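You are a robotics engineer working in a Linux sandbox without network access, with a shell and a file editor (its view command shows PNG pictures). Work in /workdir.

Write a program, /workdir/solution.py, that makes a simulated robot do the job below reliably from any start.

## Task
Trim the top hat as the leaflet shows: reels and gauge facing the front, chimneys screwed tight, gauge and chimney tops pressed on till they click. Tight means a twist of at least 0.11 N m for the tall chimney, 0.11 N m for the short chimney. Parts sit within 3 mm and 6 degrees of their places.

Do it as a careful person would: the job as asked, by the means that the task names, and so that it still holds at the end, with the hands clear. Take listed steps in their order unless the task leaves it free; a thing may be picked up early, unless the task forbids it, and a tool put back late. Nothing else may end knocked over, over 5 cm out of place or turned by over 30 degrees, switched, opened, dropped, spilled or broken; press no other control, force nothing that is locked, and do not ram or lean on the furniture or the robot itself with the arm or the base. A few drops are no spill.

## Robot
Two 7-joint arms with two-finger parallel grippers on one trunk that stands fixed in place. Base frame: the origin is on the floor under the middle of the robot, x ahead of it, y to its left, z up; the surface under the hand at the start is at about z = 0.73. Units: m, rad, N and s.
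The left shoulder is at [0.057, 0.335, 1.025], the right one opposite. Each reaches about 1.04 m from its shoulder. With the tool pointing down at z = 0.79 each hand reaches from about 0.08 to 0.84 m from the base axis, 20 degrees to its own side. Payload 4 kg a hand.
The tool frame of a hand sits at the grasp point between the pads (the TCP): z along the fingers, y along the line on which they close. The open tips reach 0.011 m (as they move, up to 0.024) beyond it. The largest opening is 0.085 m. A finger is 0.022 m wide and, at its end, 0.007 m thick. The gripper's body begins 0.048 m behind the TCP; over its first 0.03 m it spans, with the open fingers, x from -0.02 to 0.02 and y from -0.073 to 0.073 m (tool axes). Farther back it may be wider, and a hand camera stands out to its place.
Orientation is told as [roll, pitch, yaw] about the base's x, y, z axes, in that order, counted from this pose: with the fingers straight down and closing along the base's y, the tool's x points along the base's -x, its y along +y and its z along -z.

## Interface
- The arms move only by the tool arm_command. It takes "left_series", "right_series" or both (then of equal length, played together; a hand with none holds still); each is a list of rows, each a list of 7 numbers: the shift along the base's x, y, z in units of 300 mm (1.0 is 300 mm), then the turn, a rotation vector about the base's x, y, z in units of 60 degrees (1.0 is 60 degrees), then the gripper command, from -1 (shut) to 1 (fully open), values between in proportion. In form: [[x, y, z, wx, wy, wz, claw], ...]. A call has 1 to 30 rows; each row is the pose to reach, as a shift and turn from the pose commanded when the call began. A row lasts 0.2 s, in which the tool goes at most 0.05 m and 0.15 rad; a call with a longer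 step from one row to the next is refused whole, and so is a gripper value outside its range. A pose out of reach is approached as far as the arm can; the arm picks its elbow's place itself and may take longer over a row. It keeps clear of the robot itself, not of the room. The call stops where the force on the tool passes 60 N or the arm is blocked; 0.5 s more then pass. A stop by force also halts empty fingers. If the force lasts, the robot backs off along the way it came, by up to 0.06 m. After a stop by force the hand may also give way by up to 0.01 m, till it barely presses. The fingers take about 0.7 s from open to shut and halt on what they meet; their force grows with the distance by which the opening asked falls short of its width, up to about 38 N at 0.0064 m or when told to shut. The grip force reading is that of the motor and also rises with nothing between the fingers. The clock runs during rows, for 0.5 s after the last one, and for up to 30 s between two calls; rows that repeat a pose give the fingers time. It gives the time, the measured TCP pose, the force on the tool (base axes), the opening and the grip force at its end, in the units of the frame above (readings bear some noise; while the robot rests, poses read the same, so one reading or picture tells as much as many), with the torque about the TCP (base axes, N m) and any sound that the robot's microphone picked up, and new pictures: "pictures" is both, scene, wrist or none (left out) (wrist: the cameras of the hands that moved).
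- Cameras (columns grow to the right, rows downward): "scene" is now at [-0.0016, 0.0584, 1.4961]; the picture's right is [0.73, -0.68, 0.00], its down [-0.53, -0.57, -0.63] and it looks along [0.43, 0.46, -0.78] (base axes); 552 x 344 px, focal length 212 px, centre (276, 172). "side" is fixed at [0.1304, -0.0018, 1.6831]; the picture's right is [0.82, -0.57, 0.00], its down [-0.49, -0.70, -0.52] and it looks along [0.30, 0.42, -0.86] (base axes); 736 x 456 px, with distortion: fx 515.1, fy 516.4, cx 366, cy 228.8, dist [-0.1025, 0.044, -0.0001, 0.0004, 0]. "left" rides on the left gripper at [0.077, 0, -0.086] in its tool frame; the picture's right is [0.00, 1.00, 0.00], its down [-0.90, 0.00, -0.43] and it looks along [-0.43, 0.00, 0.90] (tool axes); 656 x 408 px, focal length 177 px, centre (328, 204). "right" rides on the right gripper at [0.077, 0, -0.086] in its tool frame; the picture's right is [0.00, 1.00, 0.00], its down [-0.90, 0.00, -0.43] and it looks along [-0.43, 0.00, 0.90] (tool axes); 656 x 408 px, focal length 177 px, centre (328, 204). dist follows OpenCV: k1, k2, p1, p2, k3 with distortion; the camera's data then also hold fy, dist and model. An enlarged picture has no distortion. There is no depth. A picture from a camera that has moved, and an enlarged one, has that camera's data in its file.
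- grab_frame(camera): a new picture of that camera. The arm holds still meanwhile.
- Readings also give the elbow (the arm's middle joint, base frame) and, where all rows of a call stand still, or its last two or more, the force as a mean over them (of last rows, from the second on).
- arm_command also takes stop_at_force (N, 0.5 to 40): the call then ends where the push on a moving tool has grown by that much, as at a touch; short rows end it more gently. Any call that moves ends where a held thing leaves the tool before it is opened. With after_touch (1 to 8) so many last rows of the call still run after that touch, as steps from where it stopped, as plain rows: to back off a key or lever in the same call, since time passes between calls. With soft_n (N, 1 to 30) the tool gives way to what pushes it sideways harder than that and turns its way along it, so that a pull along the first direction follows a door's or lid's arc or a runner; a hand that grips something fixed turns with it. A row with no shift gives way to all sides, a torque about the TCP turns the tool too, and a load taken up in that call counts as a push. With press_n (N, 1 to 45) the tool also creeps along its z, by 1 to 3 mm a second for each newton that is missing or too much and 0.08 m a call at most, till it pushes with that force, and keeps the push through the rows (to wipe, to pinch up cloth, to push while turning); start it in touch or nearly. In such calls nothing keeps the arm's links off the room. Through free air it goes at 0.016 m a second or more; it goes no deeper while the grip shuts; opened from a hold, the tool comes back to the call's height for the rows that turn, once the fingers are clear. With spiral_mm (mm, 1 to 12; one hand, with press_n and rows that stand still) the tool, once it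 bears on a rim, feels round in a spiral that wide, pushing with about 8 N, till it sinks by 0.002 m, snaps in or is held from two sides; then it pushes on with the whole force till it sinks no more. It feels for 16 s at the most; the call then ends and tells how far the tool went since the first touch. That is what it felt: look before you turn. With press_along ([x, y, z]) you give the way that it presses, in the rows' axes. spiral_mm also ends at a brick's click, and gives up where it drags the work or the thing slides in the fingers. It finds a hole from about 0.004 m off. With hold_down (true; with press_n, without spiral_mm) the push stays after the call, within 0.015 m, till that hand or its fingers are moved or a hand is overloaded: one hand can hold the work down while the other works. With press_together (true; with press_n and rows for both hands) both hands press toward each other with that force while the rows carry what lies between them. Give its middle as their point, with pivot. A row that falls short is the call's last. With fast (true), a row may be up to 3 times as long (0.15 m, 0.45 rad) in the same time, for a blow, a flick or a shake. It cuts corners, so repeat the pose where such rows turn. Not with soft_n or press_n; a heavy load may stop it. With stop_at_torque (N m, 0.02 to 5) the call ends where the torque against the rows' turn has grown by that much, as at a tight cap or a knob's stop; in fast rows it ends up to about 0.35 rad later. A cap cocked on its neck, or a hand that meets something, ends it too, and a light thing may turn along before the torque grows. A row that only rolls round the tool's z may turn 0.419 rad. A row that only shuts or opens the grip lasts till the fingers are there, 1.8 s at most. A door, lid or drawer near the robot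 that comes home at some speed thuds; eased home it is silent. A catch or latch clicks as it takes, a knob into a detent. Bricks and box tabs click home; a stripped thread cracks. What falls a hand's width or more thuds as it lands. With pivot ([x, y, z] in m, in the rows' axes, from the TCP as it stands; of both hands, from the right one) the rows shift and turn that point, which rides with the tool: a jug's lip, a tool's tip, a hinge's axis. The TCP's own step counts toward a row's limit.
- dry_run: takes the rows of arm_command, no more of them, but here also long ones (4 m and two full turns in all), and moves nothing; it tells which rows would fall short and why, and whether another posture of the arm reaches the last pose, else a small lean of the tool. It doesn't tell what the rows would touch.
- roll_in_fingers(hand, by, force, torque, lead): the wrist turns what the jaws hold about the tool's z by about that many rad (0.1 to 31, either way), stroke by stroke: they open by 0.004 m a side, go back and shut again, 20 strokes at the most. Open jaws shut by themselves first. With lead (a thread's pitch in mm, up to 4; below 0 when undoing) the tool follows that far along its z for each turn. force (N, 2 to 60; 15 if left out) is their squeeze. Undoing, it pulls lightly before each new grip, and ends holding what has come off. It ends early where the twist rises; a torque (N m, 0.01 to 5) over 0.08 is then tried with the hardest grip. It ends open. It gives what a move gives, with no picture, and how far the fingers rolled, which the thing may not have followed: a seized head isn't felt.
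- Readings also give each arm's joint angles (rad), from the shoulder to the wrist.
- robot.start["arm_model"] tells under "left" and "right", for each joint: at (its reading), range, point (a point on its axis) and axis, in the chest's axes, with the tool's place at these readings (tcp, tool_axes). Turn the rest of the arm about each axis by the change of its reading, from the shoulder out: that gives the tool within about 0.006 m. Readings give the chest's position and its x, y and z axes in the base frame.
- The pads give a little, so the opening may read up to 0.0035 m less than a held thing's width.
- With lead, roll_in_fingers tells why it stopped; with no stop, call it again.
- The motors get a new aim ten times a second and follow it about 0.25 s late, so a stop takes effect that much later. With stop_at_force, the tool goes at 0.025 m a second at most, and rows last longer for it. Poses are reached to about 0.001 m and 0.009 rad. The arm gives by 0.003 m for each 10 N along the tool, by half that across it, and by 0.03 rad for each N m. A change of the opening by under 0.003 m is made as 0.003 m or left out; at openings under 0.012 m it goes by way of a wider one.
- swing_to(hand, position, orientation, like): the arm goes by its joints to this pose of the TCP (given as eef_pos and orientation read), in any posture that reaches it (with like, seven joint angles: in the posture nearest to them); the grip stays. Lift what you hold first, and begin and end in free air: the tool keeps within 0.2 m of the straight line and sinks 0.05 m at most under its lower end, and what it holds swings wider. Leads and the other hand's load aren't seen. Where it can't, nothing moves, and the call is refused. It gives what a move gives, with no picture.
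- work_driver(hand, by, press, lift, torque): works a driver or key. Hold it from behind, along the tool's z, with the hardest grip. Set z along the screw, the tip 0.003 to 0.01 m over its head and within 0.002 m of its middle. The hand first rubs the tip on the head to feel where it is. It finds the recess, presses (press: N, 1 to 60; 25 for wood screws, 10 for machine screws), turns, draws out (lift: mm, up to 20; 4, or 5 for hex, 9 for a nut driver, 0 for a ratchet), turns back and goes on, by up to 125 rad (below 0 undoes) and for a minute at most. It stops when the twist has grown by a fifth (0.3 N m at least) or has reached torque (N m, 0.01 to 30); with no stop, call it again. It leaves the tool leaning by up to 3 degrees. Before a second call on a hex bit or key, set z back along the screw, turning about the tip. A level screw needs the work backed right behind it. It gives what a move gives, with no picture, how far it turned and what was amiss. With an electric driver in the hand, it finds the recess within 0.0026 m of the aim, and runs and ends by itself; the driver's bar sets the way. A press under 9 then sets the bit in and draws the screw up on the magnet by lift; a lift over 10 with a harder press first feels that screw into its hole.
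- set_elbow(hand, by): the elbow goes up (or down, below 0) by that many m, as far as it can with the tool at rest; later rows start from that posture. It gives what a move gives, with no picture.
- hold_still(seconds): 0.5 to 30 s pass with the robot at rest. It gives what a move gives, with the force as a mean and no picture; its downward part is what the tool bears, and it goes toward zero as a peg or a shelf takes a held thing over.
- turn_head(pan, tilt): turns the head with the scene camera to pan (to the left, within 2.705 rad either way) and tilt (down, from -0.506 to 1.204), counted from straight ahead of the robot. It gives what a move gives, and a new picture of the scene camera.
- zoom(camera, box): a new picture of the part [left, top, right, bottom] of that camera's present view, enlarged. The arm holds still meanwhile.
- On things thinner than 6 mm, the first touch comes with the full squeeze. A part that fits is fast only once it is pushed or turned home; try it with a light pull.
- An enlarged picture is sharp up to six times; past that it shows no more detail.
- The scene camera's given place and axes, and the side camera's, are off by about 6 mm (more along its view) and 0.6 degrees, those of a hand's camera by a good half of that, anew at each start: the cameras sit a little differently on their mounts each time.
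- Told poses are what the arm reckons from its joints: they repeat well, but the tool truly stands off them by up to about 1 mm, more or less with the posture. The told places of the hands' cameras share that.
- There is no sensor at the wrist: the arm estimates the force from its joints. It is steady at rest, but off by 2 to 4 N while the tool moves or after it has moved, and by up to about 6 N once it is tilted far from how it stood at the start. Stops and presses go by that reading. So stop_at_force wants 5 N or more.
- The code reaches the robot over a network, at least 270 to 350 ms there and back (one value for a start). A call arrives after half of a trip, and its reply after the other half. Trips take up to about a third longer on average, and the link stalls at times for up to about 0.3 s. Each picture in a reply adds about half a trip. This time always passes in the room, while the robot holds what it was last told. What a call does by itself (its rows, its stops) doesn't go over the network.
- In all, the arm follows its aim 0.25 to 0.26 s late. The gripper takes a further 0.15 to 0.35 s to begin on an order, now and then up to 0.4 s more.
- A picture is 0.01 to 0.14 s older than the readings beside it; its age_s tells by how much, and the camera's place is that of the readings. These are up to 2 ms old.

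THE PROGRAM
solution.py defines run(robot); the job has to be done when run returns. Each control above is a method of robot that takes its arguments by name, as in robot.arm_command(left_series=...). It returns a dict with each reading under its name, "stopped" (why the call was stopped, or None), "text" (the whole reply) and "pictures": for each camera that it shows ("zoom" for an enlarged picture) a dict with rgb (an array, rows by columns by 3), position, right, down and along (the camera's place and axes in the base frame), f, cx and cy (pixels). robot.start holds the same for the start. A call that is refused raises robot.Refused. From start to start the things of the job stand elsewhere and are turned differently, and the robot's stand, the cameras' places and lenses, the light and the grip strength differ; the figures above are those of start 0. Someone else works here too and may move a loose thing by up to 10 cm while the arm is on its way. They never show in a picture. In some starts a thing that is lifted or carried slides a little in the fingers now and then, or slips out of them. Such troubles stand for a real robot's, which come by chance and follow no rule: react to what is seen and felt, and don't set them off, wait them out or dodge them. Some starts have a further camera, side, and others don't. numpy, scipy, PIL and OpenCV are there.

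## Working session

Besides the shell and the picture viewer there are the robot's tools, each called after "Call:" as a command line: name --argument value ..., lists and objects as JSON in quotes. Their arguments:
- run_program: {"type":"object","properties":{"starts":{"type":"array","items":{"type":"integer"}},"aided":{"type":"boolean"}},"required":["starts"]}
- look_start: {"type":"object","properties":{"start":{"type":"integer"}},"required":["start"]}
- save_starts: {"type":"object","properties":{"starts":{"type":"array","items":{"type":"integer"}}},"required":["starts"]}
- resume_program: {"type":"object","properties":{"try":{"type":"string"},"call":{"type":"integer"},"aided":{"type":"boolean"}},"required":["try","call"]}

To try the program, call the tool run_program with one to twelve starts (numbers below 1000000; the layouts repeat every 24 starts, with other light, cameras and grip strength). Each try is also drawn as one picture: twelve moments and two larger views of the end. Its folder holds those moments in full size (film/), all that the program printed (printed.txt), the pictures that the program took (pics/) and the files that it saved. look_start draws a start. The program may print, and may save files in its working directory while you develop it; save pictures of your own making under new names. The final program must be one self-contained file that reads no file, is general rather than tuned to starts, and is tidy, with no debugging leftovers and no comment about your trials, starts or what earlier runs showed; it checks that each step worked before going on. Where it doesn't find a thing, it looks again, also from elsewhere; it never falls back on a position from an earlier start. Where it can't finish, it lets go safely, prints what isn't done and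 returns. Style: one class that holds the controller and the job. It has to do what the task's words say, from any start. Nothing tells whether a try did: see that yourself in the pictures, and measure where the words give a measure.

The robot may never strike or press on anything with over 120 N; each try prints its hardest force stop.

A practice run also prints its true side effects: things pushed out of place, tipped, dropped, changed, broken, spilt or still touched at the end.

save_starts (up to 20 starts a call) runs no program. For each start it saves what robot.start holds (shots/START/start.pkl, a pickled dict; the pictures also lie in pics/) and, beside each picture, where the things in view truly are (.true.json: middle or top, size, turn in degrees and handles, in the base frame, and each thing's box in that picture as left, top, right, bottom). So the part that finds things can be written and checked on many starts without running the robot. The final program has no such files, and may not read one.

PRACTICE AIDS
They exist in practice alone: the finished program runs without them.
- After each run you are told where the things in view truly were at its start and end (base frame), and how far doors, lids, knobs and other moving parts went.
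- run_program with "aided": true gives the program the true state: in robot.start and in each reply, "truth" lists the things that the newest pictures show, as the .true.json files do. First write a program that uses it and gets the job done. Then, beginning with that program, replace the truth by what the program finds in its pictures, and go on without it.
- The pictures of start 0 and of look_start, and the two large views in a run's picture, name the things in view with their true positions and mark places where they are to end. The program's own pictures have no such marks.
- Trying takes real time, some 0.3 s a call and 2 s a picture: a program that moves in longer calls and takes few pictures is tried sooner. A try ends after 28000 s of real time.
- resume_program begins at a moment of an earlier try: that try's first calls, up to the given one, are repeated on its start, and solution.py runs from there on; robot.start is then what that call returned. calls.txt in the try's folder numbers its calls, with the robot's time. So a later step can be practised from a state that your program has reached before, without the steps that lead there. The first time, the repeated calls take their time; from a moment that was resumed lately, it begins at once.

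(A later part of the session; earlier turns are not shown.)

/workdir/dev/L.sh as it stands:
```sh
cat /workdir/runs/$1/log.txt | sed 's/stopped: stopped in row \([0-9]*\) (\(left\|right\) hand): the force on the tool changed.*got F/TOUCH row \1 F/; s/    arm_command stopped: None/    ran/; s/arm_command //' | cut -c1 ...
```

```bash
cd /workdir; sh dev/L.sh 032_start1 220 | sed -n '76,88p;128,150p'; echo; sh dev/L.sh 032_start7 200 | sed -n 11,32p; grep -l stop_at_torque -r dev src_bak27 runs/*/solution.py 2>/dev/null | head; ls runs/032_start0 | head -30
```

```text
[144|325]   locate v57 band True 0.54 0.59 0.61 moved [1.5 2.4 0. ] 0.0 err d(1.0 2.3 0.0) tilt 0/0 dyaw 0.2
[146|331]     TOUCH row 5 F [ 2.7  0.3 -0.2] 
[149|334]   inhand v58  true-est tool [-0.  -0.1  0.7] tilt 1/0
[150|334]   locate v59 band True 0.57 0.57 0.58 moved [0.1 0.9 0. ] 0.1 err d(1.0 2.1 0.0) tilt 0/0 dyaw 0.3
[152|339]     TOUCH row 5 F [ 1.3 -1.1 -0.8] 
[154|340]   inhand v60  true-est tool [0.1 0.3 0.4] tilt 1/0
[156|345]     TOUCH row 4 F [ 1.  -1.3  0.4] 
[158|346]   inhand v61  true-est tool [-0.1  0.4 -0.2] tilt 1/0
[160|352]     TOUCH row 10 F [ 1.2  0.1 -0.5] 
[160|352]   put: above goal [-1.8 -0.3  0.4]
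[163|355]   locate v62 band True 0.62 0.62 0.63 moved [-0.6  0.5  0. ] 0.8 err d(0.4 1.9 0.0) tilt 0/0 dyaw 0.5
[163|355]   check v62 purple reel True 0.77 d(0.2 1.5 -0.5) tilt 0/0 TRUE in hat [ 87. -72.  25.] foot 7 yaw -39 tilt 0
[163|355] BRING plate
[374|821]   locate v81 plate True 0.50 0.53 0.67 moved [-2.1  3.4  0. ] 5.2 err d(0.7 -1.1 0.0) tilt 0/0 dyaw -0.1
[374|821]   twists 0.58:0.04 1.17:0.03 1.75:-0.11 2.33:0.01 2.92:-0.00 2.96:-0.02 3.00:-0.05 3.04:0.12 3.08:-0.01 3.12:-0.05 3.17:0.14 3.21:0.09 3.25:-0.07 3.29:-0.06 3.33:0.06 3.37:-0.13 3.42:0.02 3.46:0.28 lean 0 TRUE 
[374|821] SLIDE plate
[376|830]   locate v82 plate True 0.58 0.58 0.79 moved [-0.5  1.1  0. ] 0.0 err d(0.2 0.1 0.0) tilt 0/0 dyaw -0.1
[383|842]   locate v83 plate True 0.20 0.62 0.82 moved [-0.1 -3.6  0. ] 8.0 err d(0.4 -0.4 0.0) tilt 0/0 dyaw 0.0
[383|842]   dragged plate d(0.4 -0.4 0.0) tilt 0/0 dyaw 0.0 to goal [-0.1  3.8  8.5]
[383|842]   hat d(0.5 0.4 0.0) tilt 0/0 dyaw 0.7
[383|842] SLIDE plate
[385|846]   locate v84 plate True 0.58 0.58 0.80 moved [0.1 0.9 0. ] 0.1 err d(0.4 0.4 0.0) tilt 0/0 dyaw 0.1
[392|858]   locate v85 plate True 0.19 0.57 0.80 moved [-0.4 -2.9  0. ] 8.3 err d(-0.0 0.6 0.0) tilt 0/0 dyaw 0.4
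[392|858]   dragged plate d(-0.0 0.6 0.0) tilt 0/0 dyaw 0.4 to goal [0.2 2.7 8.2]
[392|858]   hat d(0.1 1.4 0.0) tilt 0/0 dyaw -0.0
[392|858] SLIDE plate
[394|862]   locate v86 plate True 0.58 0.58 0.81 moved [ 0.2 -0.7  0. ] 0.0 err d(0.1 -0.1 0.0) tilt 0/0 dyaw 0.4
[401|873]   locate v87 plate True 0.20 0.57 0.79 moved [ 0.  -2.9  0. ] 7.6 err d(0.0 0.1 0.0) tilt 0/0 dyaw 0.7
[401|873]   dragged plate d(0.0 0.1 0.0) tilt 0/0 dyaw 0.7 to goal [0.2 3.2 7.8]
[401|873]   hat d(1.1 0.9 0.0) tilt 0/0 dyaw 0.3
[401|873] TROUBLE it took too many tries

[43|120] BRING band
[43|120] PLAN band left lean 20/20 w 56.7 (stop) 0.4s
[45|126]   locate v24 band True 0.75 0.75 moved [1.9 0.7 0. ] 0.1 err d(-0.9 0.7 0.0) tilt 0/0 dyaw -0.1
[48|134]   grip 56.2
[52|143]   locate v25 band True 0.69 0.69 moved [ 0.2 -0.8  0. ] 0.2 err d(-1.2 -0.5 0.3) tilt 0/0 dyaw -0.2
[52|143]   dragged band d(-1.2 -0.5 0.3) tilt 0/0 dyaw -0.2 to goal [-0.2  0.4  0.3]
[52|143] BRING band
[52|143] PLAN band left lean 15/15 w 56.7  0.1s
[56|155]   locate v26 band True 0.70 0.70 moved [ 0.9 -0.2  0. ] 0.2 err d(-0.3 -0.7 0.3) tilt 0/0 dyaw -0.5
[59|163]   grip 56.2
[60|163]   ref v27  true-est tool [ 0.2 -0.6  0.4] tilt 0/0
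[63|169]   inhand v28 SLID [-4.7 11.3 -6.2] true-est tool [-0.1 -1.   0.6] tilt 6/6
[64|169]   locate v29 hat True 0.77 0.78 moved [-1.3 -0.1  0. ] 0.1 err d(-1.6 0.4 0.1) tilt 0/0 dyaw -0.9
[64|169] TROUBLE the band sits badly in the fingers
[67|178]   inhand v30  true-est tool [ 0.2 -0.7  2.1] tilt 1/0
[69|184]     TOUCH row 3 F [ 2.1 -0.1 -0.8] 
[69|184]   put: above goal [-0.   0.9  0.3]
[71|188] BRING band
[71|188] PLAN band left lean 15/15 w 56.7  0.1s
[73|189]   locate v31 band True 0.73 0.73 moved [-0.7  1.1 -0. ] 0.3 err d(-1.6 -0.3 0.3) tilt 0/0 dyaw 0.4
[76|197]   grip 56.2
[77|197]   ref v32  true-est tool [ 1.3 -0.7  0.7] tilt 0/0
dev/t7.py
runs/010_start4/solution.py
runs/012_start4/solution.py
calls.txt
film
film.png
log.txt
pics
printed.txt
solution.py
state_112_2507.pkl
state_127_2766.pkl
state_142_3022.pkl
state_157_3267.pkl
state_263_5409.pkl
state_273_5598.pkl
state_34_953.pkl
state_50_1328.pkl
state_65_1613.pkl
state_81_1909.pkl
state_97_2209.pkl
v001.pkl
v002.pkl
v003.pkl
v004.pkl
v005.pkl
v006.pkl
v007.pkl
v008.pkl
v009.pkl
v010.pkl
v011.pkl
v012.pkl
```

```bash
cd /workdir; cat src/s5_see.py
```

```text
# ---------------------------------------------------------------- pictures

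def camera_pose(picture):
    pose = shift(picture["position"])
    pose[:3, :3] = Rotation.from_matrix(np.column_stack([picture[k] for k in ("right", "down", "along")])).as_matrix()
    return pose


def make_view(picture, camera, screens=()):
    """A picture with its camera's pose, the solids in front of the scene and the fields that searches read."""
    rgb = picture["rgb"]
    smooth = cv2.GaussianBlur(np.log(rgb.astype(np.float32) + 30), (0, 0), 0.9)
    gx, gy = (cv2.Sobel(smooth, cv2.CV_32F, *order, scale=1 / 8) for order in ((1, 0), (0, 1)))
    xx, yy, xy = (np.sum(product, 2) for product in (gx * gx, gy * gy, gx * gy))
    noise = max(float(np.percentile(xx + yy, 40)), 2e-5)
    gradient = np.dstack([xx - yy, 2 * xy, xx + yy])
    return Record(rgb=rgb, camera=camera, f=picture["f"], centre=np.array([picture["cx"], picture["cy"]]) - 0.5,
                  size=np.array(rgb.shape[1::-1]), screens=screens, gradient=gradient, noise=noise, smaller={},
                  grain=gradient[..., :2] / (gradient[..., 2:] + 12 * noise))


def reduced(view, point, pixel):
    """The view, made smaller till a pixel covers about that length at the point."""
    factor = round(2 * pixel * view.f / np.linalg.norm(point - view.camera[:3, 3])) / 2
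    if factor <= 1:
        return view
    if factor not in view.smaller:
        cx, cy = (view.centre + 0.5) / factor
        rgb = cv2.resize(view.rgb, None, fx=1 / factor, fy=1 / factor, interpolation=cv2.INTER_AREA)
        view.smaller[factor] = make_view(dict(rgb=rgb, f=view.f / factor, cx=cx, cy=cy), None)
    return Record(**{**vars(view.smaller[factor]), "camera": view.camera, "screens": view.screens})


def project(view, points, camera=None):
    camera = view.camera if camera is None else camera
    q = (points - camera[:3, 3]) @ camera[:3, :3]
    return view.centre + view.f * q[..., :2] / np.maximum(q[..., 2:], 1e-3)


def inside(view, pixels, border=3):
    return np.all((pixels > border) & (pixels < view.size - 1 - border), -1)


def in_sight(view, points, screens, margin=0.15 * MM):
    return inside(view, project(view, points)) & ~hidden([*screens, *view.screens], points, view.camera[:3, 3], margin)


def sample(field, pixels):
    grid = pixels.astype(np.float32).reshape(-1, pixels.shape[-2], 2)
    return cv2.remap(field, grid, None, cv2.INTER_LINEAR).reshape(*pixels.shape[:-1], -1)


def seen_edges(view, solids, pose, pitch, screens=()):
    """Visible edge points about `pitch` pixels apart, their pixels and the edges' normals there."""
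    eye, solids = view.camera[:3, 3], placed(solids, pose)
    spacing = pitch * np.linalg.norm(solids[-1].middle - eye) / view.f
    points, directions = edges(solids, eye, spacing, [*view.screens, *screens])
    pixels = project(view, points)
    tangent = unit(project(view, points + directions * 1e-4) - pixels)
    return points, pixels, tangent[:, ::-1] * (1, -1)


def doubled(normals):
    return np.column_stack([normals[:, 0] ** 2 - normals[:, 1] ** 2, 2 * normals[:, 0] * normals[:, 1]])


def match_edges(view, pixels, normals, reach):
    """For each edge point the offset along its normal of the picture's likeliest edge, and its quality."""
    steps = np.arange(-int(2 * reach) - 2, int(2 * reach) + 3)
    g = sample(view.gradient, pixels[:, None] + steps[:, None] * normals[:, None])
    aligned = np.sum(g[..., :2] * doubled(normals)[:, None], -1)
    strength = np.sqrt(np.maximum(aligned + g[..., 2], 0))
    before, here, after = strength[:, :-2], strength[:, 1:-1], strength[:, 2:]
    quality = np.maximum(aligned / (g[..., 2] + 12 * view.noise), 0)[:, 1:-1] ** 2
    quality *= (here >= before) & (here > after)
    best = np.argmax(quality * here ** 0.3 * np.exp(-0.5 * (steps[1:-1] / reach) ** 2), 1)
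    rows = np.arange(len(best))
    a, b, c = before[rows, best], here[rows, best], after[rows, best]
    return steps[1:-1][best] + np.clip(0.5 * (a - c) / (a - 2 * b + c - 1e-12), -0.5, 0.5), quality[rows, best]


def fit_edges(views, solids, model, spread, screens=(), reaches=(6, 4, 2.5, 1.5, 1.5)):
    """Finds the parameters with which the solids' edges lie on the pictures' edges.

    model(parameters) gives the solids' pose and each view's camera; `spread` is how far each
    parameter is likely to be from zero. Returns the parameters and the share of edges that fit.
    """
    spread, x = np.array(spread), np.zeros(len(spread))
    share = 0.0
    for reach in reaches:
        pose, cameras = model(x * spread)
        matches = []
        for view, camera in zip(views, cameras):
            view = Record(**{**vars(view), "camera": camera})
            points, pixels, normals = seen_edges(view, solids, pose, 4, screens)
            keep = inside(view, pixels, 2 * reach + 3)
            if keep.sum() < 12:
                return x * spread, 0.0
            offset, quality = match_edges(view, pixels[keep], normals[keep], reach)
            goal = pixels[keep] + offset[:, None] * normals[keep]
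            matches.append((apply(inverse(pose), points[keep]), goal, normals[keep], quality))
        quality = np.concatenate([match[3] for match in matches])

        def misfit(x):
            pose, cameras = model(x * spread)
            return np.concatenate([np.sum((project(view, apply(pose, points), camera) - goal) * normals, 1)
                                   for view, camera, (points, goal, normals, _) in zip(views, cameras, matches)])

        error = misfit(x)
        slope = np.column_stack([(misfit(x + 1e-3 * e) - error) * 1e3 for e in np.eye(len(x))])
        step = np.zeros(len(x))
        for _ in range(6):
            weight = 0.15 * quality / (1 + ((error + slope @ step) / (0.6 * reach)) ** 2) ** 2
            step = -np.linalg.solve(slope.T @ (slope * weight[:, None]) + np.eye(len(x)),
                                    slope.T @ (weight * error) + x)
        x = x + step
        share = np.mean(np.sqrt(quality) * np.exp(-0.5 * (misfit(x) / 1.3) ** 2))
    return x * spread, share


def fit_pose(views, solids, pose, spread, screens=(), **options):
    """Refines a pose; `spread` is the doubt about its shift and its turn. Views may disagree by a little."""
    views = [reduced(view, apply(pose, solids[-1].middle), 0.45 * MM) for view in views]

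    def model(x):
        slips = np.reshape(x[6:], (-1, 2)) if len(views) > 1 else [(0, 0)]
        return nudge(pose, x[:6]), [view.camera @ shift(*slip, 0) for view, slip in zip(views, slips)]

    step, share = fit_edges(views, solids, model, [*spread, *[0.6 * MM] * (2 * len(views) * (len(views) > 1))],
                            screens, **options)
    return nudge(pose, step[:6]), share


def grid(radius, step, axis=Z):
    """Offsets that fill a square across the axis."""
    marks = np.arange(-int(radius / step), int(radius / step) + 1) * step
    return np.stack(np.meshgrid(marks, marks), -1).reshape(-1, 2) @ np.eye(3)[axis == 0]


def search(views, solids, poses, offsets, step, screens=()):
    """How well the pictures' grain runs along the solids' edges, for each pose shifted by each offset."""
    total, count = np.zeros((2, len(poses), len(offsets)))
    for view in views:
        view = reduced(view, apply(poses[0], solids[-1].middle), step / 1.7)
        moves = np.float32(offsets @ view.camera[:3, :3])[:, None]
        for k, pose in enumerate(poses):
            points, _, normals = seen_edges(view, solids, pose, 3, screens)
            if len(points):
                q = np.float32(apply(inverse(view.camera), points)) + moves
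                pixels = q[..., :2] * (view.f / np.maximum(q[..., 2:], 1e-3)) + np.float32(view.centre)
                total[k] += sample(view.grain, pixels).reshape(len(offsets), -1) @ np.float32(doubled(normals)).ravel()
                count[k] += inside(view, pixels, 0).sum(1)
    return total / (count + 0.25 * count.max() + 10)


def turned(pose, point, swing, solids, step, axis=Z):
    """The pose turned about a point by up to `swing` either way, in turns that move the solids by a step."""
    arm = max(np.linalg.norm(np.cross(apply(pose, s.middle) - point, axis)) + 0.7 * s.size for s in solids)
    count = int(swing * arm / (1.5 * step) + 0.5)
    return [turn(axis * swing * k / max(count, 1), point) @ pose for k in range(-count, count + 1)]


def track(views, solids, poses, radius, step, spread, screens=(), axis=Z):
    """Searches round the poses, then fits; returns the best pose and the share of edges that fit."""
    offsets = grid(radius, step, axis)
    scores = search(views, solids, poses, offsets, step, screens) - 0.03 * np.linalg.norm(offsets, axis=1) / radius
    which, where = np.unravel_index(np.argmax(scores), scores.shape)
    return fit_pose(views, solids, shift(offsets[where]) @ poses[which], spread, screens)


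def imprint(view, kind, pose):
    """Points on a part at which a picture shows clear edges, and the grain at each."""
    solids = placed(kind.solids, pose)
    view = reduced(view, apply(pose, kind.mark), 0.5 * MM)
    points = skin(solids, (1.2 if kind is BAND else 0.6) * MM)
    points = points[in_sight(view, points, solids) & ~hidden(view.screens, points, view.camera[:3, 3], -1.5 * MM)]
    pixels = project(view, points)
    _, once = np.unique(np.round(pixels), axis=0, return_index=True)
    grain = sample(view.grain, pixels[once, None])[:, 0]
    best = np.argsort(-np.linalg.norm(grain, axis=1))[:min(500, len(once) // 2)]
    return Record(points=apply(inverse(pose), points[once][best]), grain=grain[best])


def follow(view, kind, marks, known, pivot):
    """The pose to which a held part has slid or swivelled between the pads, by where its imprint fits."""
    view = reduced(view, apply(known, kind.mark), 0.5 * MM)

    def fits(pose, offsets):
        pixels = project(view, apply(pose, marks.points) + offsets[:, None])
        return sample(view.grain, pixels).reshape(len(offsets), -1) @ marks.grain.ravel() / np.sum(marks.grain ** 2)

    pose, still = known, np.zeros((1, 3))
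    for radius, step, swing in ((14 * MM, 0.7 * MM, (6 if kind is BAND else 25) * DEG), (MM, 0.2 * MM, 1.5 * DEG)):
        offsets, options = grid(radius, step, Y), turned(pose, pivot, swing, kind.solids, step, Y)
        merit = np.array([fits(option, offsets) - 0.2 * np.linalg.norm(difference(pose, option)[1]) for option in options])
        which, where = np.unravel_index(np.argmax(merit - 8 * np.linalg.norm(offsets, axis=1)), merit.shape)
        pose = shift(offsets[where]) @ options[which]
    return pose if fits(pose, still) > max(fits(known, still) + 0.08, 0.25) else known
```

```bash
cd /workdir; cat dev/t7.py | head -70; for r in 010_start4 012_start4; do echo == $r; cat runs/$r/printed.txt | cut -c1-220 | tail -30; done
```

```text
def hold(point,lean,az,depth=0.012):
    return shift(point)@leaning(lean*DEG,az*DEG,az*DEG)@shift(0,0,-depth)
def run(robot):
    b=Dev(robot); h='left'
    b.line(h,shift(0,0,0.03)@b.aim[h]); r=tell(b,'short'); H=b.hatpose(r); P=lambda *p: apply(H,np.array(p)*MM)
    t=pose_of(b.truth('short',r)[0]); G=hold(t[:3,3]+Z*0.019,30,140); c=P(34,15.7,95.5+19); Q=hold(c,30,160)
    carry(b,G,Q,0.04,'short',release=False,force=6); tell(b,'felt','short')
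    c=apply(b.tool(h),[0,0,0.012]); c[2]-=0.0005; az=160
    for i in range(20):
        n=int((az-110)/8)+1; drop=(az-110)/360*0.00125
        ok=b.play(h,[hold(c-Z*drop*k/n,30,az+(110-az)*k/n) for k in range(1,n+1)],stop_at_torque=0.2)
        if ok: b.rep(h,'stroke %d'%i)
        if i%3==0 or not ok: tell(b,'felt','short')
        if not ok and i>10: break
        c[2]-=drop; b.grip(h,0.038); az=210; T=b.aim[h]
        b.play(h,[between(T,hold(c,30,210),k/14) if 0 else turn(Z*wrap(heading(hold(c,30,210))-heading(T))*k/12,c)@T for k in range(1,13)]+[hold(c,30,210)]); b.grip(h,0); b.rep(h,'  shut')
    b.call('hold_still',seconds=0.5); b.rep(h,'still')
    b.save()
== 010_start4
plate grip t 15.2 wall 19 p [0.6247, -0.0676, 0.7709] err [-0.2 -0.   0.2] [ 0.1 -0.1  0.3] F [-0.1, -1.5, -0.4] M [0.12, -0.15, 0.1] w 0.02 ff 32.3 j3,7 0.11 -0.63 spin -0.87 | 
plate up t 18.9 wall 27 p [0.6251, -0.0674, 0.9903] err [0.2 0.2 0.3] [ 0.1 -0.1  0.3] F [3.0, -0.9, -2.1] M [0.18, 0.12, -0.34] w 0.02 ff 31.7 j3,7 -0.079 -0.478 spin -0.42 | 
  ! t 27.1 wall 46 p [0.7617, 0.1132, 0.8661] err [0. 0. 0.] [0. 0. 0.] F [-1.7, -0.5, 0.3] M [0.32, -0.03, 0.03] w 0.02 ff 31.6 j3,7 -0.19 -0.024 spin 0.19 | stopped in row 8 (left hand): the force on the tool ; 
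plate short by [0.2 0.4 3.9]
   truth [('felt top hat', [0.79, 0.091, 0.794], -135.0, 0), ('crown plate', [0.787, 0.093, 0.84], -135.0, 0)]
short grip t 46.7 wall 95 p [0.5552, -0.1405, 0.7805] err [ 2.8 -7.4 12.1] [-0.9 -0.3 -0.6] F [0.1, -4.8, 13.1] M [0.21, -0.02, 0.16] w 0.0488 ff 16.2 j3,7 -0.04 -0.36 spin -0.33 | 
  ! t 48.2 wall 101 p [0.5516, -0.1337, 0.807] err [0. 0. 0.] [0. 0. 0.] F [-0.6, -1.3, -1.3] M [0.27, -0.29, -0.23] w 0.0172 ff 2.2 j3,7 -0.061 -0.344 spin -0.20 | stopped in row 4 (left hand): the held thing left the t
short up t 50.2 wall 106 p [0.5518, -0.1325, 0.9909] err [-0.6  0.6  0.9] [-0.1  0.   0.1] F [0.5, -1.4, -0.9] M [0.28, -0.16, -0.12] w 0.0 ff 17.5 j3,7 -0.194 -0.243 spin -0.11 | 
  ! t 57.8 wall 118 p [0.7709, 0.0576, 0.8737] err [0. 0. 0.] [0. 0. 0.] F [0.2, -0.8, -0.5] M [0.25, -0.14, -0.12] w 0.0 ff 18.2 j3,7 -0.11 -0.122 spin -0.02 | stopped in row 7 (left hand): the force on the tool ; 
short short by [-0.5 -0.3  9.8]
   truth [('felt top hat', [0.79, 0.091, 0.794], -135.0, 0), ('short chimne', [0.562, -0.133, 0.762], -138.0, 0)]
  ! t 59.8 wall 127 p [0.7721, 0.0597, 0.8746] err [0. 0. 0.] [0. 0. 0.] F [1.3, -2.0, -0.5] M [0.39, -0.11, -0.09] w 0.0 ff 18.4 j3,7 -0.286 0.157 spin 0.40 | stopped in row 3 (left hand): the torque grew by the amount 
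stroke 0 t 59.8 wall 127 p [0.7721, 0.0597, 0.8746] err [0. 0. 0.] [0. 0. 0.] F [1.3, -2.0, -0.5] M [0.39, -0.11, -0.09] w 0.0 ff 18.4 j3,7 -0.286 0.157 spin 0.40 | stopped in row 3 (left hand): the torque grew by the am
   truth [('felt top hat', [0.79, 0.091, 0.794], -135.0, 0), ('short chimne', [0.562, -0.133, 0.762], -138.0, 0)]
still t 61.6 wall 131 p [0.7715, 0.059, 0.8745] err [-0.6 -0.7 -0.1] [-0.   0.  -0.1] F [1.0, -1.5, -0.8] M [0.31, -0.12, -0.16] w 0.0 ff 18.1 j3,7 -0.286 0.157 spin 0.40 | 
== 012_start4
  shut t 71.0 wall 76 p [0.7688, 0.0505, 0.8764] err [-0.4 -0.7 -0.2] [-0.1  0.5  0.2] F [0.3, -4.3, 1.8] M [0.5, 0.11, 0.19] w 0.0256 ff 31.4 j3,7 0.374 -1.105 spin -1.26 | 
stroke 1 t 74.4 wall 91 p [0.7721, 0.0605, 0.876] err [-0.3  0.7 -0.3] [ 0.5  0.2 -0.2] F [-0.3, -1.5, 1.2] M [0.63, -0.06, -0.14] w 0.0256 ff 31.4 j3,7 -0.665 0.941 spin 1.23 | 
  shut t 80.7 wall 99 p [0.7689, 0.0495, 0.8762] err [-0.3 -1.7 -0.1] [-0.5  0.1 -0.2] F [1.0, -3.1, 0.0] M [0.13, -0.2, -0.13] w 0.0268 ff 31.6 j3,7 0.361 -1.11 spin -1.26 | 
stroke 2 t 84.5 wall 113 p [0.7719, 0.0605, 0.8755] err [-0.5  0.7 -0.4] [ 0.4  0.4 -0. ] F [-2.6, -1.9, 0.5] M [0.1, -0.26, -0.1] w 0.0268 ff 31.6 j3,7 -0.674 0.934 spin 1.23 | 
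  shut t 90.9 wall 121 p [0.7696, 0.0521, 0.8752] err [ 0.4  0.9 -0.7] [-0.1  0.3 -0.2] F [1.9, -2.0, -1.0] M [0.45, -0.02, 0.03] w 0.0268 ff 31.3 j3,7 0.382 -1.098 spin -1.26 | 
  ! t 94.7 wall 134 p [0.7715, 0.0599, 0.8749] err [0. 0. 0.] [0. 0. 0.] F [0.3, -2.2, 0.2] M [0.28, -0.35, 0.01] w 0.0268 ff 32.0 j3,7 -0.59 0.737 spin 1.07 | stopped in row 13 (left hand): the torque grew by the amount
   truth [('felt top hat', [0.788, 0.09, 0.794], -137.0, 0), ('short chimne', [0.774, 0.055, 0.86], -109.0, 0)]
  shut t 101.3 wall 149 p [0.7683, 0.0507, 0.8771] err [-0.9 -0.5  1.5] [-0.1 -0.1 -0. ] F [0.2, -1.9, 1.9] M [0.19, 0.05, 0.23] w 0.0256 ff 32.4 j3,7 0.405 -1.1 spin -1.26 | 
stroke 4 t 104.8 wall 166 p [0.772, 0.0604, 0.8766] err [-0.4  0.6  1.4] [0.2 0.1 0.3] F [-1.6, 0.7, 2.0] M [0.32, -0.34, -0.13] w 0.0256 ff 31.9 j3,7 -0.654 0.939 spin 1.23 | 
  shut t 111.3 wall 177 p [0.7685, 0.0506, 0.8754] err [-0.7 -0.6  0.2] [ 0.2 -0.   0.1] F [1.8, -1.3, 0.1] M [0.19, 0.02, 0.07] w 0.0268 ff 31.9 j3,7 0.417 -1.096 spin -1.26 | 
stroke 5 t 114.8 wall 194 p [0.7708, 0.0594, 0.8759] err [-1.6 -0.4  1. ] [ 0.2 -0.1 -0. ] F [-2.5, -2.4, 4.8] M [0.62, -0.37, -0.17] w 0.0256 ff 31.7 j3,7 -0.644 0.948 spin 1.23 | 
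  shut t 121.3 wall 203 p [0.7682, 0.0498, 0.8755] err [-1.  -1.4  0.6] [-0.   0.1 -0. ] F [1.6, -3.7, 0.8] M [0.25, -0.06, 0.03] w 0.0268 ff 32.3 j3,7 0.428 -1.089 spin -1.26 | 
stroke 6 t 124.8 wall 216 p [0.7706, 0.0589, 0.8744] err [-1.8 -0.9 -0.1] [0.1 0.2 0.3] F [-1.6, -3.1, 1.9] M [0.26, -0.23, -0.1] w 0.0264 ff 32.1 j3,7 -0.634 0.946 spin 1.23 | 
   truth [('felt top hat', [0.787, 0.088, 0.794], -139.0, 0), ('short chimne', [0.772, 0.054, 0.859], -53.0, 0)]
  shut t 132.1 wall 226 p [0.7686, 0.051, 0.8755] err [-0.6 -0.2  1. ] [0.1 0.1 0.3] F [-1.0, -0.9, -0.5] M [0.31, -0.17, -0.06] w 0.0268 ff 31.4 j3,7 0.408 -1.101 spin -1.26 | 
stroke 7 t 136.7 wall 242 p [0.7708, 0.0587, 0.8765] err [-1.6 -1.1  2.3] [0.3 0.2 0.1] F [-2.8, -0.4, 3.0] M [0.38, -0.19, -0.15] w 0.0252 ff 31.9 j3,7 -0.649 0.942 spin 1.23 | 
  shut t 143.2 wall 253 p [0.7678, 0.0501, 0.876] err [-1.4 -1.1  1.8] [-0.   0.1  0.1] F [-0.4, -2.0, 1.1] M [0.32, 0.06, 0.11] w 0.0256 ff 31.7 j3,7 0.422 -1.093 spin -1.26 | 
stroke 8 t 146.6 wall 269 p [0.7709, 0.0587, 0.8757] err [-1.5 -1.1  1.8] [0.2 0.1 0.1] F [-3.6, -3.9, 3.0] M [0.37, -0.29, -0.12] w 0.0256 ff 31.5 j3,7 -0.641 0.948 spin 1.23 | 
  shut t 153.1 wall 278 p [0.7682, 0.0487, 0.8763] err [-1.  -2.5  2.4] [ 0.1  0.  -0. ] F [0.6, -3.7, 1.5] M [0.38, -0.06, -0.02] w 0.0252 ff 31.8 j3,7 0.431 -1.087 spin -1.26 | 
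stroke 9 t 156.9 wall 291 p [0.7708, 0.0583, 0.8758] err [-1.6 -1.5  2.3] [ 0.2  0.1 -0.1] F [-1.3, -2.3, 4.7] M [0.4, 0.04, -0.03] w 0.0252 ff 32.0 j3,7 -0.632 0.955 spin 1.24 | 
   truth [('felt top hat', [0.787, 0.087, 0.794], -139.0, 0), ('short chimne', [0.772, 0.052, 0.858], 8.0, 0)]
  shut t 164.6 wall 307 p [0.7686, 0.0508, 0.8746] err [-0.6 -0.4  1.1] [-0.   0.1  0.1] F [1.4, -1.1, 2.0] M [0.17, 0.04, 0.0] w 0.0268 ff 31.9 j3,7 0.414 -1.096 spin -1.26 | 
  ! t 167.8 wall 318 p [0.7687, 0.0554, 0.8743] err [0. 0. 0.] [0. 0. 0.] F [0.9, -2.7, 1.1] M [0.21, -0.44, -0.05] w 0.0268 ff 32.0 j3,7 -0.204 0.058 spin 0.24 | stopped in row 8 (left hand): the torque grew by the amou
   truth [('felt top hat', [0.787, 0.087, 0.794], -139.0, 0), ('short chimne', [0.772, 0.053, 0.857], -49.0, 0)]
  shut t 174.8 wall 330 p [0.769, 0.0505, 0.8735] err [-0.2 -0.7  0.3] [ 0.1  0.3 -0. ] F [-1.0, -1.4, -0.1] M [0.4, -0.15, -0.01] w 0.0272 ff 31.9 j3,7 0.421 -1.089 spin -1.26 | 
stroke 11 t 178.2 wall 345 p [0.7714, 0.0585, 0.8733] err [-1.  -1.3  0.5] [-0.1 -0.2  0.2] F [-3.8, -1.9, 0.4] M [0.38, -0.35, 0.06] w 0.0268 ff 32.0 j3,7 -0.642 0.951 spin 1.24 | 
  shut t 184.6 wall 353 p [0.7683, 0.0499, 0.8744] err [-0.9 -1.3  1.6] [-0.1 -0.2 -0.1] F [0.2, -1.3, 3.6] M [0.12, 0.07, 0.06] w 0.0256 ff 32.1 j3,7 0.438 -1.086 spin -1.26 | 
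  ! t 187.0 wall 361 p [0.7676, 0.0554, 0.8741] err [0. 0. 0.] [0. 0. 0.] F [-1.4, -2.3, 0.3] M [0.22, -0.17, -0.01] w 0.0256 ff 31.8 j3,7 -0.03 -0.171 spin -0.15 | stopped in row 7 (left hand): the torque grew by the am
   truth [('felt top hat', [0.789, 0.087, 0.794], -140.0, 0), ('short chimne', [0.774, 0.053, 0.857], 161.0, 0)]
still t 188.8 wall 371 p [0.7673, 0.0552, 0.8741] err [-0.3 -0.2  0. ] [0.  0.1 0. ] F [-1.8, -1.3, 0.8] M [0.2, -0.12, -0.01] w 0.0256 ff 31.4 j3,7 -0.03 -0.173 spin -0.15 | 
```

```bash
cd /workdir; cat src/s4_motion.py; cat src/s3_kit.py; ls dev
```

```text
# ---------------------------------------------------------------- arm and hand

UPPER_ARM, FOREARM, WRIST = 0.4208, 0.3143, 0.3095
SHORTEST, LONGEST, SWIVEL = 0.26, 0.727, 45 * DEG
SHOULDERS = {"left": np.array([0.06, 0.33, 1.025]), "right": np.array([0.06, -0.33, 1.025])}
SIDES = {"left": 1, "right": -1}
PARKED = [-1.95, 0.5, -1.95, 1.73, 0.45, 1.62, 0.0]
CAMERA = shift(0.077, 0, -0.086) @ turn(Y * -25.5 * DEG) @ turn(Z * 90 * DEG)
HAND_BODY = [box((-30, 30), (-42, 42), (-100, -80)), box((-56, -30), (-17, 17), (-117, -81)),
             rod(45, -380, -100, None), box((30, 97), (-21, 21), (-120, -80)), box((30, 85), (-45, 45), (-200, -145))]


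@functools.cache
def hand_solids(width):
    """Fingers and palm in the tool's frame, at an opening in whole mm."""
    half, tip = width / 2, np.interp(width, (28, 50, 76, 85), (24, 21.4, 14.5, 11))
    out, back = (np.interp(width, (0, 27, 85), values) for values in ((63, 67, 71), (-62, -70, -88)))
    sideways = turn(unit(X + Y + Z) * 120 * DEG)
    finger = [box((-11, 11), (half, half + 7), (tip - 37.5, tip)),
              box((-7.5, 7.5), (half + 7, half + 13), (tip - 38, tip - 6)),
              slab([(half + 2, tip - 38), (half + 28, tip - 38), (half + 31, tip - 48), (out, back + 5),
                    (out - 6, back - 10), (30, -95), (12, -70)], -14, 14, None, sideways),
              slab([(half + 8, tip - 45), (half + 20, tip - 45), (20, -85), (8, -75)], -19.5, 19.5, None, sideways)]
    return [*finger, *placed(finger, at(0, 0, 0, 180)), box((-20, 20), (-25, 25), (-80, -48))]


@functools.cache
def hand_points(width, spacing):
    solids = hand_solids(width)
    return np.concatenate([skin(solids[0:2] + solids[4:6], spacing), skin(solids[2:4] + solids[6:], 2 * spacing),
                           skin(HAND_BODY, 0.022)])


@functools.cache
def hand_corners(width):
    return np.concatenate([apply(s.frame, [(*corner, z) for corner in s.corners for z in s.z])
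                           for s in hand_solids(width) + HAND_BODY if not s.round])


def elbow_circle(hand, poses):
    """The wrist, and the middle and the upward and outward radii of the circle on which the elbow can lie."""
    wrist = poses[..., :3, 3] - WRIST * poses[..., :3, 2] - SHOULDERS[hand]
    stretch = np.linalg.norm(wrist, axis=-1, keepdims=True)
    out = wrist / stretch
    along = np.minimum((UPPER_ARM ** 2 + stretch ** 2 - FOREARM ** 2) / (2 * stretch), UPPER_ARM)
    up = unit(Z - out * out[..., 2:]) * np.sqrt(UPPER_ARM ** 2 - along ** 2)
    return wrist, out * along, up, np.cross(up, out) * SIDES[hand]


def arm_state(hand, poses):
    """Stretch (shoulder to wrist), wrist bend and spin of the hand for tool poses, with the elbow swung out."""
    axis, side = poses[..., :3, 2], poses[..., :3, 0]
    wrist, middle, up, aside = elbow_circle(hand, poses)
    forearm = unit(wrist - middle - up * np.cos(SWIVEL) - aside * np.sin(SWIVEL))
    cosine = np.sum(forearm * axis, -1)
    outward = unit(forearm - axis * cosine[..., None])
    spin = np.arctan2(np.sum(np.cross(outward, side) * axis, -1), np.sum(outward * side, -1))
    return np.linalg.norm(wrist, axis=-1), np.arccos(np.clip(cosine, -1, 1)), spin


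def strain(hand, poses):
    """How awkward tool poses are for the arm; infinite where it can't take them."""
    stretch, bend, spin = arm_state(hand, poses)
    lean = np.arccos(np.clip(-poses[..., 2, 2], -1, 1))
    wrist = poses[..., :3, 3] - WRIST * poses[..., :3, 2]
    able = ((stretch < LONGEST) & (stretch > SHORTEST) & (bend > 0.45) & (bend < 1.95) & (abs(spin) < 2.55)
            & (lean < 63 * DEG) & (np.hypot(wrist[..., 0], wrist[..., 1]) > 0.2) & (wrist[..., 0] > 0.08))
    cost = ((lean / 45 / DEG) ** 2 + (np.maximum(stretch - 0.69, 0) / 0.04) ** 2
            + (np.maximum(0.32 - stretch, 0) / 0.06) ** 2 + (spin / 3) ** 4 + 2 * np.maximum(-poses[..., 2, 0], 0))
    return np.where(able, cost, np.inf)


def within_reach(hand, pose):
    """The pose, shifted level toward or away from the shoulder as far as the arm needs."""
    wrist = pose[:3, 3] - WRIST * pose[:3, 2] - SHOULDERS[hand]
    level = wrist * (1, 1, 0)
    length = np.clip(np.linalg.norm(wrist), SHORTEST + MM, LONGEST - MM)
    return shift(unit(level) * np.sqrt(max(length ** 2 - wrist[2] ** 2, 0)) - level) @ pose


def with_spin(hand, pose, spin):
    return pose @ turn(Z * (spin - arm_state(hand, pose)[2]))


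def arc(hand, start, end, spin):
    """Poses from start to end on which wrist, tool axis and spin all change evenly."""
    wrists = [pose[:3, 3] - WRIST * pose[:3, 2] for pose in (start, end)]
    normal = np.cross(start[:3, 2], end[:3, 2])
    swing = unit(normal) * np.arctan2(np.linalg.norm(normal), start[:3, 2] @ end[:3, 2])
    last_spin = arm_state(hand, end)[2]
    extent = np.linalg.norm(wrists[1] - wrists[0]) + WRIST * np.linalg.norm(swing)
    poses = []
    for share in np.linspace(0, 1, int(max(extent / 0.02, abs(last_spin - spin) / 0.2)) + 2):
        pose = turn(swing * share) @ start
        pose[:3, 3] = wrists[0] + (wrists[1] - wrists[0]) * share + WRIST * pose[:3, 2]
        poses.append(with_spin(hand, within_reach(hand, pose), spin + (last_spin - spin) * share))
    return poses


def paced(poses, speed, rate):
    """Poses 0.2 s apart along a path, at most at that speed and turning rate, easing in and out."""
    steps = [difference(a, b) for a, b in zip(poses, poses[1:])]
    cost = np.cumsum([0] + [max(np.linalg.norm(d) / speed, np.linalg.norm(w) / rate, 1e-9) / 0.2
                            for d, w in steps])
    count = int(np.ceil(cost[-1] + 1)) if cost[-1] > 0.5 else 1
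    weights = np.ones(count)
    weights[[0, -1]] = 0.5
    rows = []
    for mark in np.cumsum(weights) / weights.sum() * cost[-1]:
        i = min(np.searchsorted(cost, mark), len(cost) - 1)
        rows.append(between(poses[i - 1], poses[i], (mark - cost[i - 1]) / (cost[i] - cost[i - 1])))
    return rows


def leaning(lean, azimuth, yaw):
    """A tool orientation whose wrist leans toward the azimuth."""
    return turn(lean * np.array([-np.sin(azimuth), np.cos(azimuth), 0])) @ turn(Z * yaw) @ FINGERS_DOWN


ATTITUDES = np.array([leaning(lean * DEG, azimuth * DEG, yaw * DEG) for lean in range(0, 61, 10)
                      for azimuth in (range(0, 360, 20) if lean else [0]) for yaw in range(0, 360, 20)])


# ---------------------------------------------------------------- the kit (mm and degrees)

TABLE, BOARD_TOP = 0.730, 0.739
UPRIGHT = turn(X * 90 * DEG)
PEGS = [polar(114, angle) for angle in (-142, -116, -90, -64, -38)]
TUBES = [polar(102, angle) for angle in (38, 142)]
STUDS = [at(34, 15.7), at(-34, 15.7)]
BOSS = at(0, -22)
PAD_SPOTS = [(0, 4, 0.0), (0, 8, 0.05), (0, 12, 0.15), (0, 16, 0.4), (0, 19, 0.8), (6, 20, 1.5), (-6, 20, 1.5)]
PAD_EDGES = [(5.5, 16.5, 0.0), (-5.5, 16.5, 0.0)]


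def handle(frame, width, pitches, azimuths=(0,), cost=0.0, spots=PAD_SPOTS):
    """Ways to pinch a part across `width`: (tool pose in the part's frame, width, cost) for each."""
    return [(frame @ at(0, 0, 0, azimuth) @ turn(Y * pitch * DEG) @ at(0, 0, 0, flip) @ FINGERS_DOWN
             @ at(-across, 0, -deep), width * MM, cost + extra)
            for azimuth, pitch, flip, (across, deep, extra) in itertools.product(azimuths, pitches, (0, 180), spots)]


def shape(solids, holds=(), fold=1, rests=((0, 0),), mark=(0, 0, 0), holder=None, drags=()):
    """A kind of thing.

    fold: how many turns about its axis look alike; rests: (tilt, roll) of the ways it lies on a table;
    mark: its most striking spot; holder: the stand in which it is kept upright;
    drags: further holds that are too weak to lift it by.
    """
    lifts, holds = np.arange(len(holds) + len(drags)) < len(holds), [*holds, *drags]
    points = skin(solids, 6 * MM) if max(solid.size for solid in solids) < 0.12 else np.zeros((1, 3))
    twins = np.array([at(0, 0, 0, 360 * k / fold) for k in range(fold)])
    lying = [turn(Y * tipped * DEG) @ turn(Z * roll * DEG) @ at(*-np.array(mark)) for tipped, roll in rests]
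    return Record(solids=solids, points=points, fold=fold, twins=twins, holder=holder, mark=np.array(mark) * MM,
                  rests=[raised(rest, -apply(rest, points)[:, 2].min()) for rest in lying],
                  grasps=np.array([twins @ hold[0] for hold in holds]), lifts=lifts,
                  widths=np.array([hold[1] for hold in holds]), costs=np.array([hold[2] for hold in holds]))


def chimney(height):
    flange = height - 12.2
    solids = [rod(13.75, 0, 16.7, "brass"), rod(10.75, 16.7, flange, "copper", rims="none"),
              rod(13, flange, flange + 3, "copper"), rod(4.8, flange + 3, height, "copper")]
    holds = handle(at(0, 0, 11), 27.5, ANY_PITCH) + handle(at(0, 0, flange), 26, ANY_PITCH, cost=1.0)
    return shape(solids, holds, 24, [(0, 0), (90.8, 0)], (0, 0, height * 0.4))


ANY_PITCH, STEEP, FLATTER, ANY_SIDE = range(0, 136, 15), range(0, 51, 10), range(0, 61, 10), range(0, 360, 15)
TAB = [(-21, -9.5), (-21, 9.5)] + [9.5 * polar(1, angle)[:2, 0] for angle in range(-90, 91, 30)]
BLADE = [(side * half, z) for side in (-1, 1)
         for half, z in ((2, 43), (9, 53), (13, 72), (12.5, 90), (8.5, 108), (0, 122))]

BOARD = shape([box((-430, 430), (-165, 165), (-9, 0), "wood"), box((-900, 900), (-200, 700), (-60, -9))])
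CARD = shape([box((-210, 210), (0, 305), (-1.5, 0), "paper", at(0, 0, 1) @ turn(X * 60 * DEG)),
              box((-210, 210), (0, 193), (0, 2), "paper")])
HAT = shape([rod(140, 0, 4, None), rod(89.5, 4, 90, "felt", top=85, rims="top"), rod(82, 90, 91.5, None),
             *(rod(4, 91.5, 109.2, "brass", frame=stud, rims="none") for stud in STUDS),
             *(rod(4, 109.2, 110, "brass", top=3.2, frame=stud, rims="top") for stud in STUDS)])
BAND = shape([rod(93, 0, 34, "leather", bore=90), *(rod(2.7, 2.5, 28, "brass", frame=peg) for peg in PEGS),
              *(slab(TAB, 0, 2.5, "brass", peg) for peg in PEGS),
              *(rod(7.3, 0, 34, "brass", bore=5.4, frame=tube) for tube in TUBES)],
             [hold for angle in (-129, -103, -77, -51) for pitch in (15, 20, 25, 30, 40, 50, 58) for hold in
              handle(polar(111, angle, 15), 56.7, [pitch], spots=[(0, 8.2 + pitch / 8.5, 0.3 * (pitch < 20))])],
             drags=[hold for angle in range(-165, 180, 15) for hold in
                    handle(polar(91.5, angle, 26) @ at(0, 0, 0, 90), 3, FLATTER, (0, 180), 1.0, PAD_EDGES)]
             + [hold for tube in TUBES for hold in
                handle(raised(tube, 22 * MM), 14.6, FLATTER[2:], (-10, 0, 10), 1.5, PAD_EDGES)])
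PLATE = shape([box((-52, 52), (-38, 38), (0, 4), "brass"), rod(10, 4, 19, "brass", bore=5.5, frame=BOSS),
               *(rod(5, 4, 4.1, "hole", frame=at(x, 20), rims="top") for x in (-34, 34))],
              handle(raised(BOSS, 14 * MM), 20, STEEP, ANY_SIDE, spots=PAD_SPOTS[3:]), mark=(0, -22, 12))
REEL = shape([rod(13.9, 0, 2, "wood", bore=3.3), rod(13.2, 2, 34, "thread", rims="none"),
              rod(13.9, 34, 36, "wood", bore=3.3)],
             handle(at(0, 0, 18), 27.5, ANY_PITCH), 24, [(0, 0), (90, 0)], (0, 0, 18))
SHORT, TALL = chimney(46), chimney(68)
CONE = shape([rod(9, 0, 12.5, "brass"), rod(17, 12.5, 13.8, "brass"), rod(17, 13.8, 24, "brass", top=1.5, rims="none")],
             handle(at(0, 0, 13), 34, range(0, 166, 15)), 24, [(0, 0), (57, 0), (144, 0)], (0, 0, 12))
BALL = shape([rod(9, 0, 10, "steel"), sphere(11, 15.5, "steel")],
             handle(at(0, 0, 15), 22, ANY_PITCH), 24, [(0, 0), (85, 0)], (0, 0, 13))
DIAL = at(0, 0, 41) @ UPRIGHT
LOW_HOLDER, HIGH_HOLDER = (shape([rod(11, 0, height, "wood", bore=4.5)], fold=24) for height in (12, 22))
GAUGE = shape([rod(4, 0, 16, "brass"), rod(6.5, 16, 23, "brass"), rod(18.5, -6.5, 6.8, "brass", frame=DIAL),
               rod(16.5, 6.8, 6.9, "face", frame=DIAL, rims="top")],
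              handle(at(0, 0, 41), 14, range(0, 61, 10), (0, 180)) + handle(at(0, 0, 41), 38, ANY_PITCH, (90, 270), 0.5),
              rests=[(90, 90), (90, -90)], mark=(0, 0, 38), holder=LOW_HOLDER)
FEATHER = shape([rod(3.8, 0, 28, "brass"), rod(7, 28, 39, "brass"), rod(7, 39, 43, "brass", top=2, rims="none"),
                 slab(BLADE, -1.2, 1.2, "copper", UPRIGHT)],
                handle(at(0, 0, 103), 2.4, range(0, 61, 10), spots=PAD_SPOTS[:4])
                + handle(at(0, 0, 33.5), 14, (45, 60, 75, 90), (90,), 2.0),
                2, [(90, 90)], (0, 0, 34), HIGH_HOLDER)


def seat(kind, carrier, pose, entry, joint=None):
    """A part's place on its carrier, how far it slides on (mm) and how it is made fast."""
    return Record(shape=kind, carrier=carrier, pose=pose, entry=entry * MM, joint=joint)


COLOURS = ("red", "yellow", "green", "blue", "purple")
LEAFLET = {
    "band": seat(BAND, "hat", at(0, 0, 4), 88),
    **{colour + " reel": seat(REEL, "band", raised(peg, 2.5 * MM), 25.5) for colour, peg in zip(COLOURS, PEGS)},
    "plate": seat(PLATE, "hat", at(0, -4.3, 91.5), 18.5),
    "short chimney": seat(SHORT, "hat", raised(STUDS[0], 95.5 * MM), 14.5, "screw"),
    "tall chimney": seat(TALL, "hat", raised(STUDS[1], 95.5 * MM), 14.5, "screw"),
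    "cone": seat(CONE, "tall chimney", at(0, 0, 58.5), 9.5, "click"),
    "ball": seat(BALL, "short chimney", at(0, 0, 36.5), 9.5, "click"),
    "gauge": seat(GAUGE, "plate", raised(BOSS, 4 * MM), 15, "click"),
    "right feather": seat(FEATHER, "band", TUBES[0] @ at(0, 0, 6, 90), 28),
    "left feather": seat(FEATHER, "band", TUBES[1] @ at(0, 0, 6, 90), 28),
}
KIT = {**{name: place.shape for name, place in LEAFLET.items()},
       "gauge holder": LOW_HOLDER, "first feather holder": HIGH_HOLDER, "second feather holder": HIGH_HOLDER}
L.sh
a.png
b.png
build.sh
bundle.py
c1.py
c10.py
c11.py
c12.py
c13.py
c14.py
c2.py
c20.py
c21.py
c22.py
c23.py
c24.py
c25.py
c3.py
c4.py
c5.py
c6.py
c7.py
c8.py
c9.py
devbase.py
e1.py
e2.py
e3.py
ed.py
h1.py
h2.py
h3.py
h3.sh
h4.py
h5.py
h6.py
h7.py
lib.py
lib0.py
log.py
m1.py
mkstate.py
mock.py
p1_geom.py
p2_solid.py
p3_motion.py
p4_see.py
p6.pkl
r1.py
r1.sh
sheet.py
t1.py
t2.py
t3.py
t4.py
t5.py
t6.py
t7.py
t8.py
t9.py
tcommon.py
truth.py
util.py
viz.py
x1.py
x2.py
x3.py
x4.py
x5.py
```

```bash
cd /workdir; for r in 028_start7 029_start7 030_start7 031_start7; do echo == $r; cat runs/$r/log.txt | cut -c1-260 | head -42; done; cat dev/x5.py | head -50
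```

```text
== 028_start7
== 029_start7
== 030_start7
== 031_start7
def run(robot):
    s=object.__new__(HatTrimmer); s.robot,s.reply,s.hand,s.held,s.opening=robot,robot.start,'left',None,{'left':0.044}
    def tr(tag):
        r=s.reply; z=robot.zoom(camera='left',box=[200,100,460,260]); T={t['name']:t for t in z['truth']}
        h,c=T['felt top hat'],T['cone cowl']
        print(tag,'hat',h['centre'][2],'cone',c['foot_top_z'][0],c['tilt'],'z',r['left_eef_pos'][2],'F',r['left_wrist_force'],[k+':'+str(v) for k,v in r.items() if k not in robot.start and k!='truth'],r['stopped'] or ''); return c
    c=tr('start'); s.move(raised(s.tool(),0.06)); s.grip(0)
    T=with_spin('left',shift(*c['centre'][:2],c['foot_top_z'][1]+0.024+0.03)@FINGERS_DOWN,s.spin())
    T=T@shift(0,0.0035,0)
    s.move(T); s.move(raised(T,-0.029),0.05); tr('above')
    for k in range(16):
        robot_rows=[[0,0,-1.5/300*(j+1)/2,0,0,0,-1] for j in range(2)]
        s.call('arm_command',left_series=robot_rows); tr('down')
        if s.reply['left_wrist_force'][2]>40: break
    s.move(raised(s.tool(),0.03)); tr('up')cat: runs/028_start7/log.txt: No such file or directory
cat: runs/029_start7/log.txt: No such file or directory
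cat: runs/030_start7/log.txt: No such file or directory
cat: runs/031_start7/log.txt: No such file or directory
```

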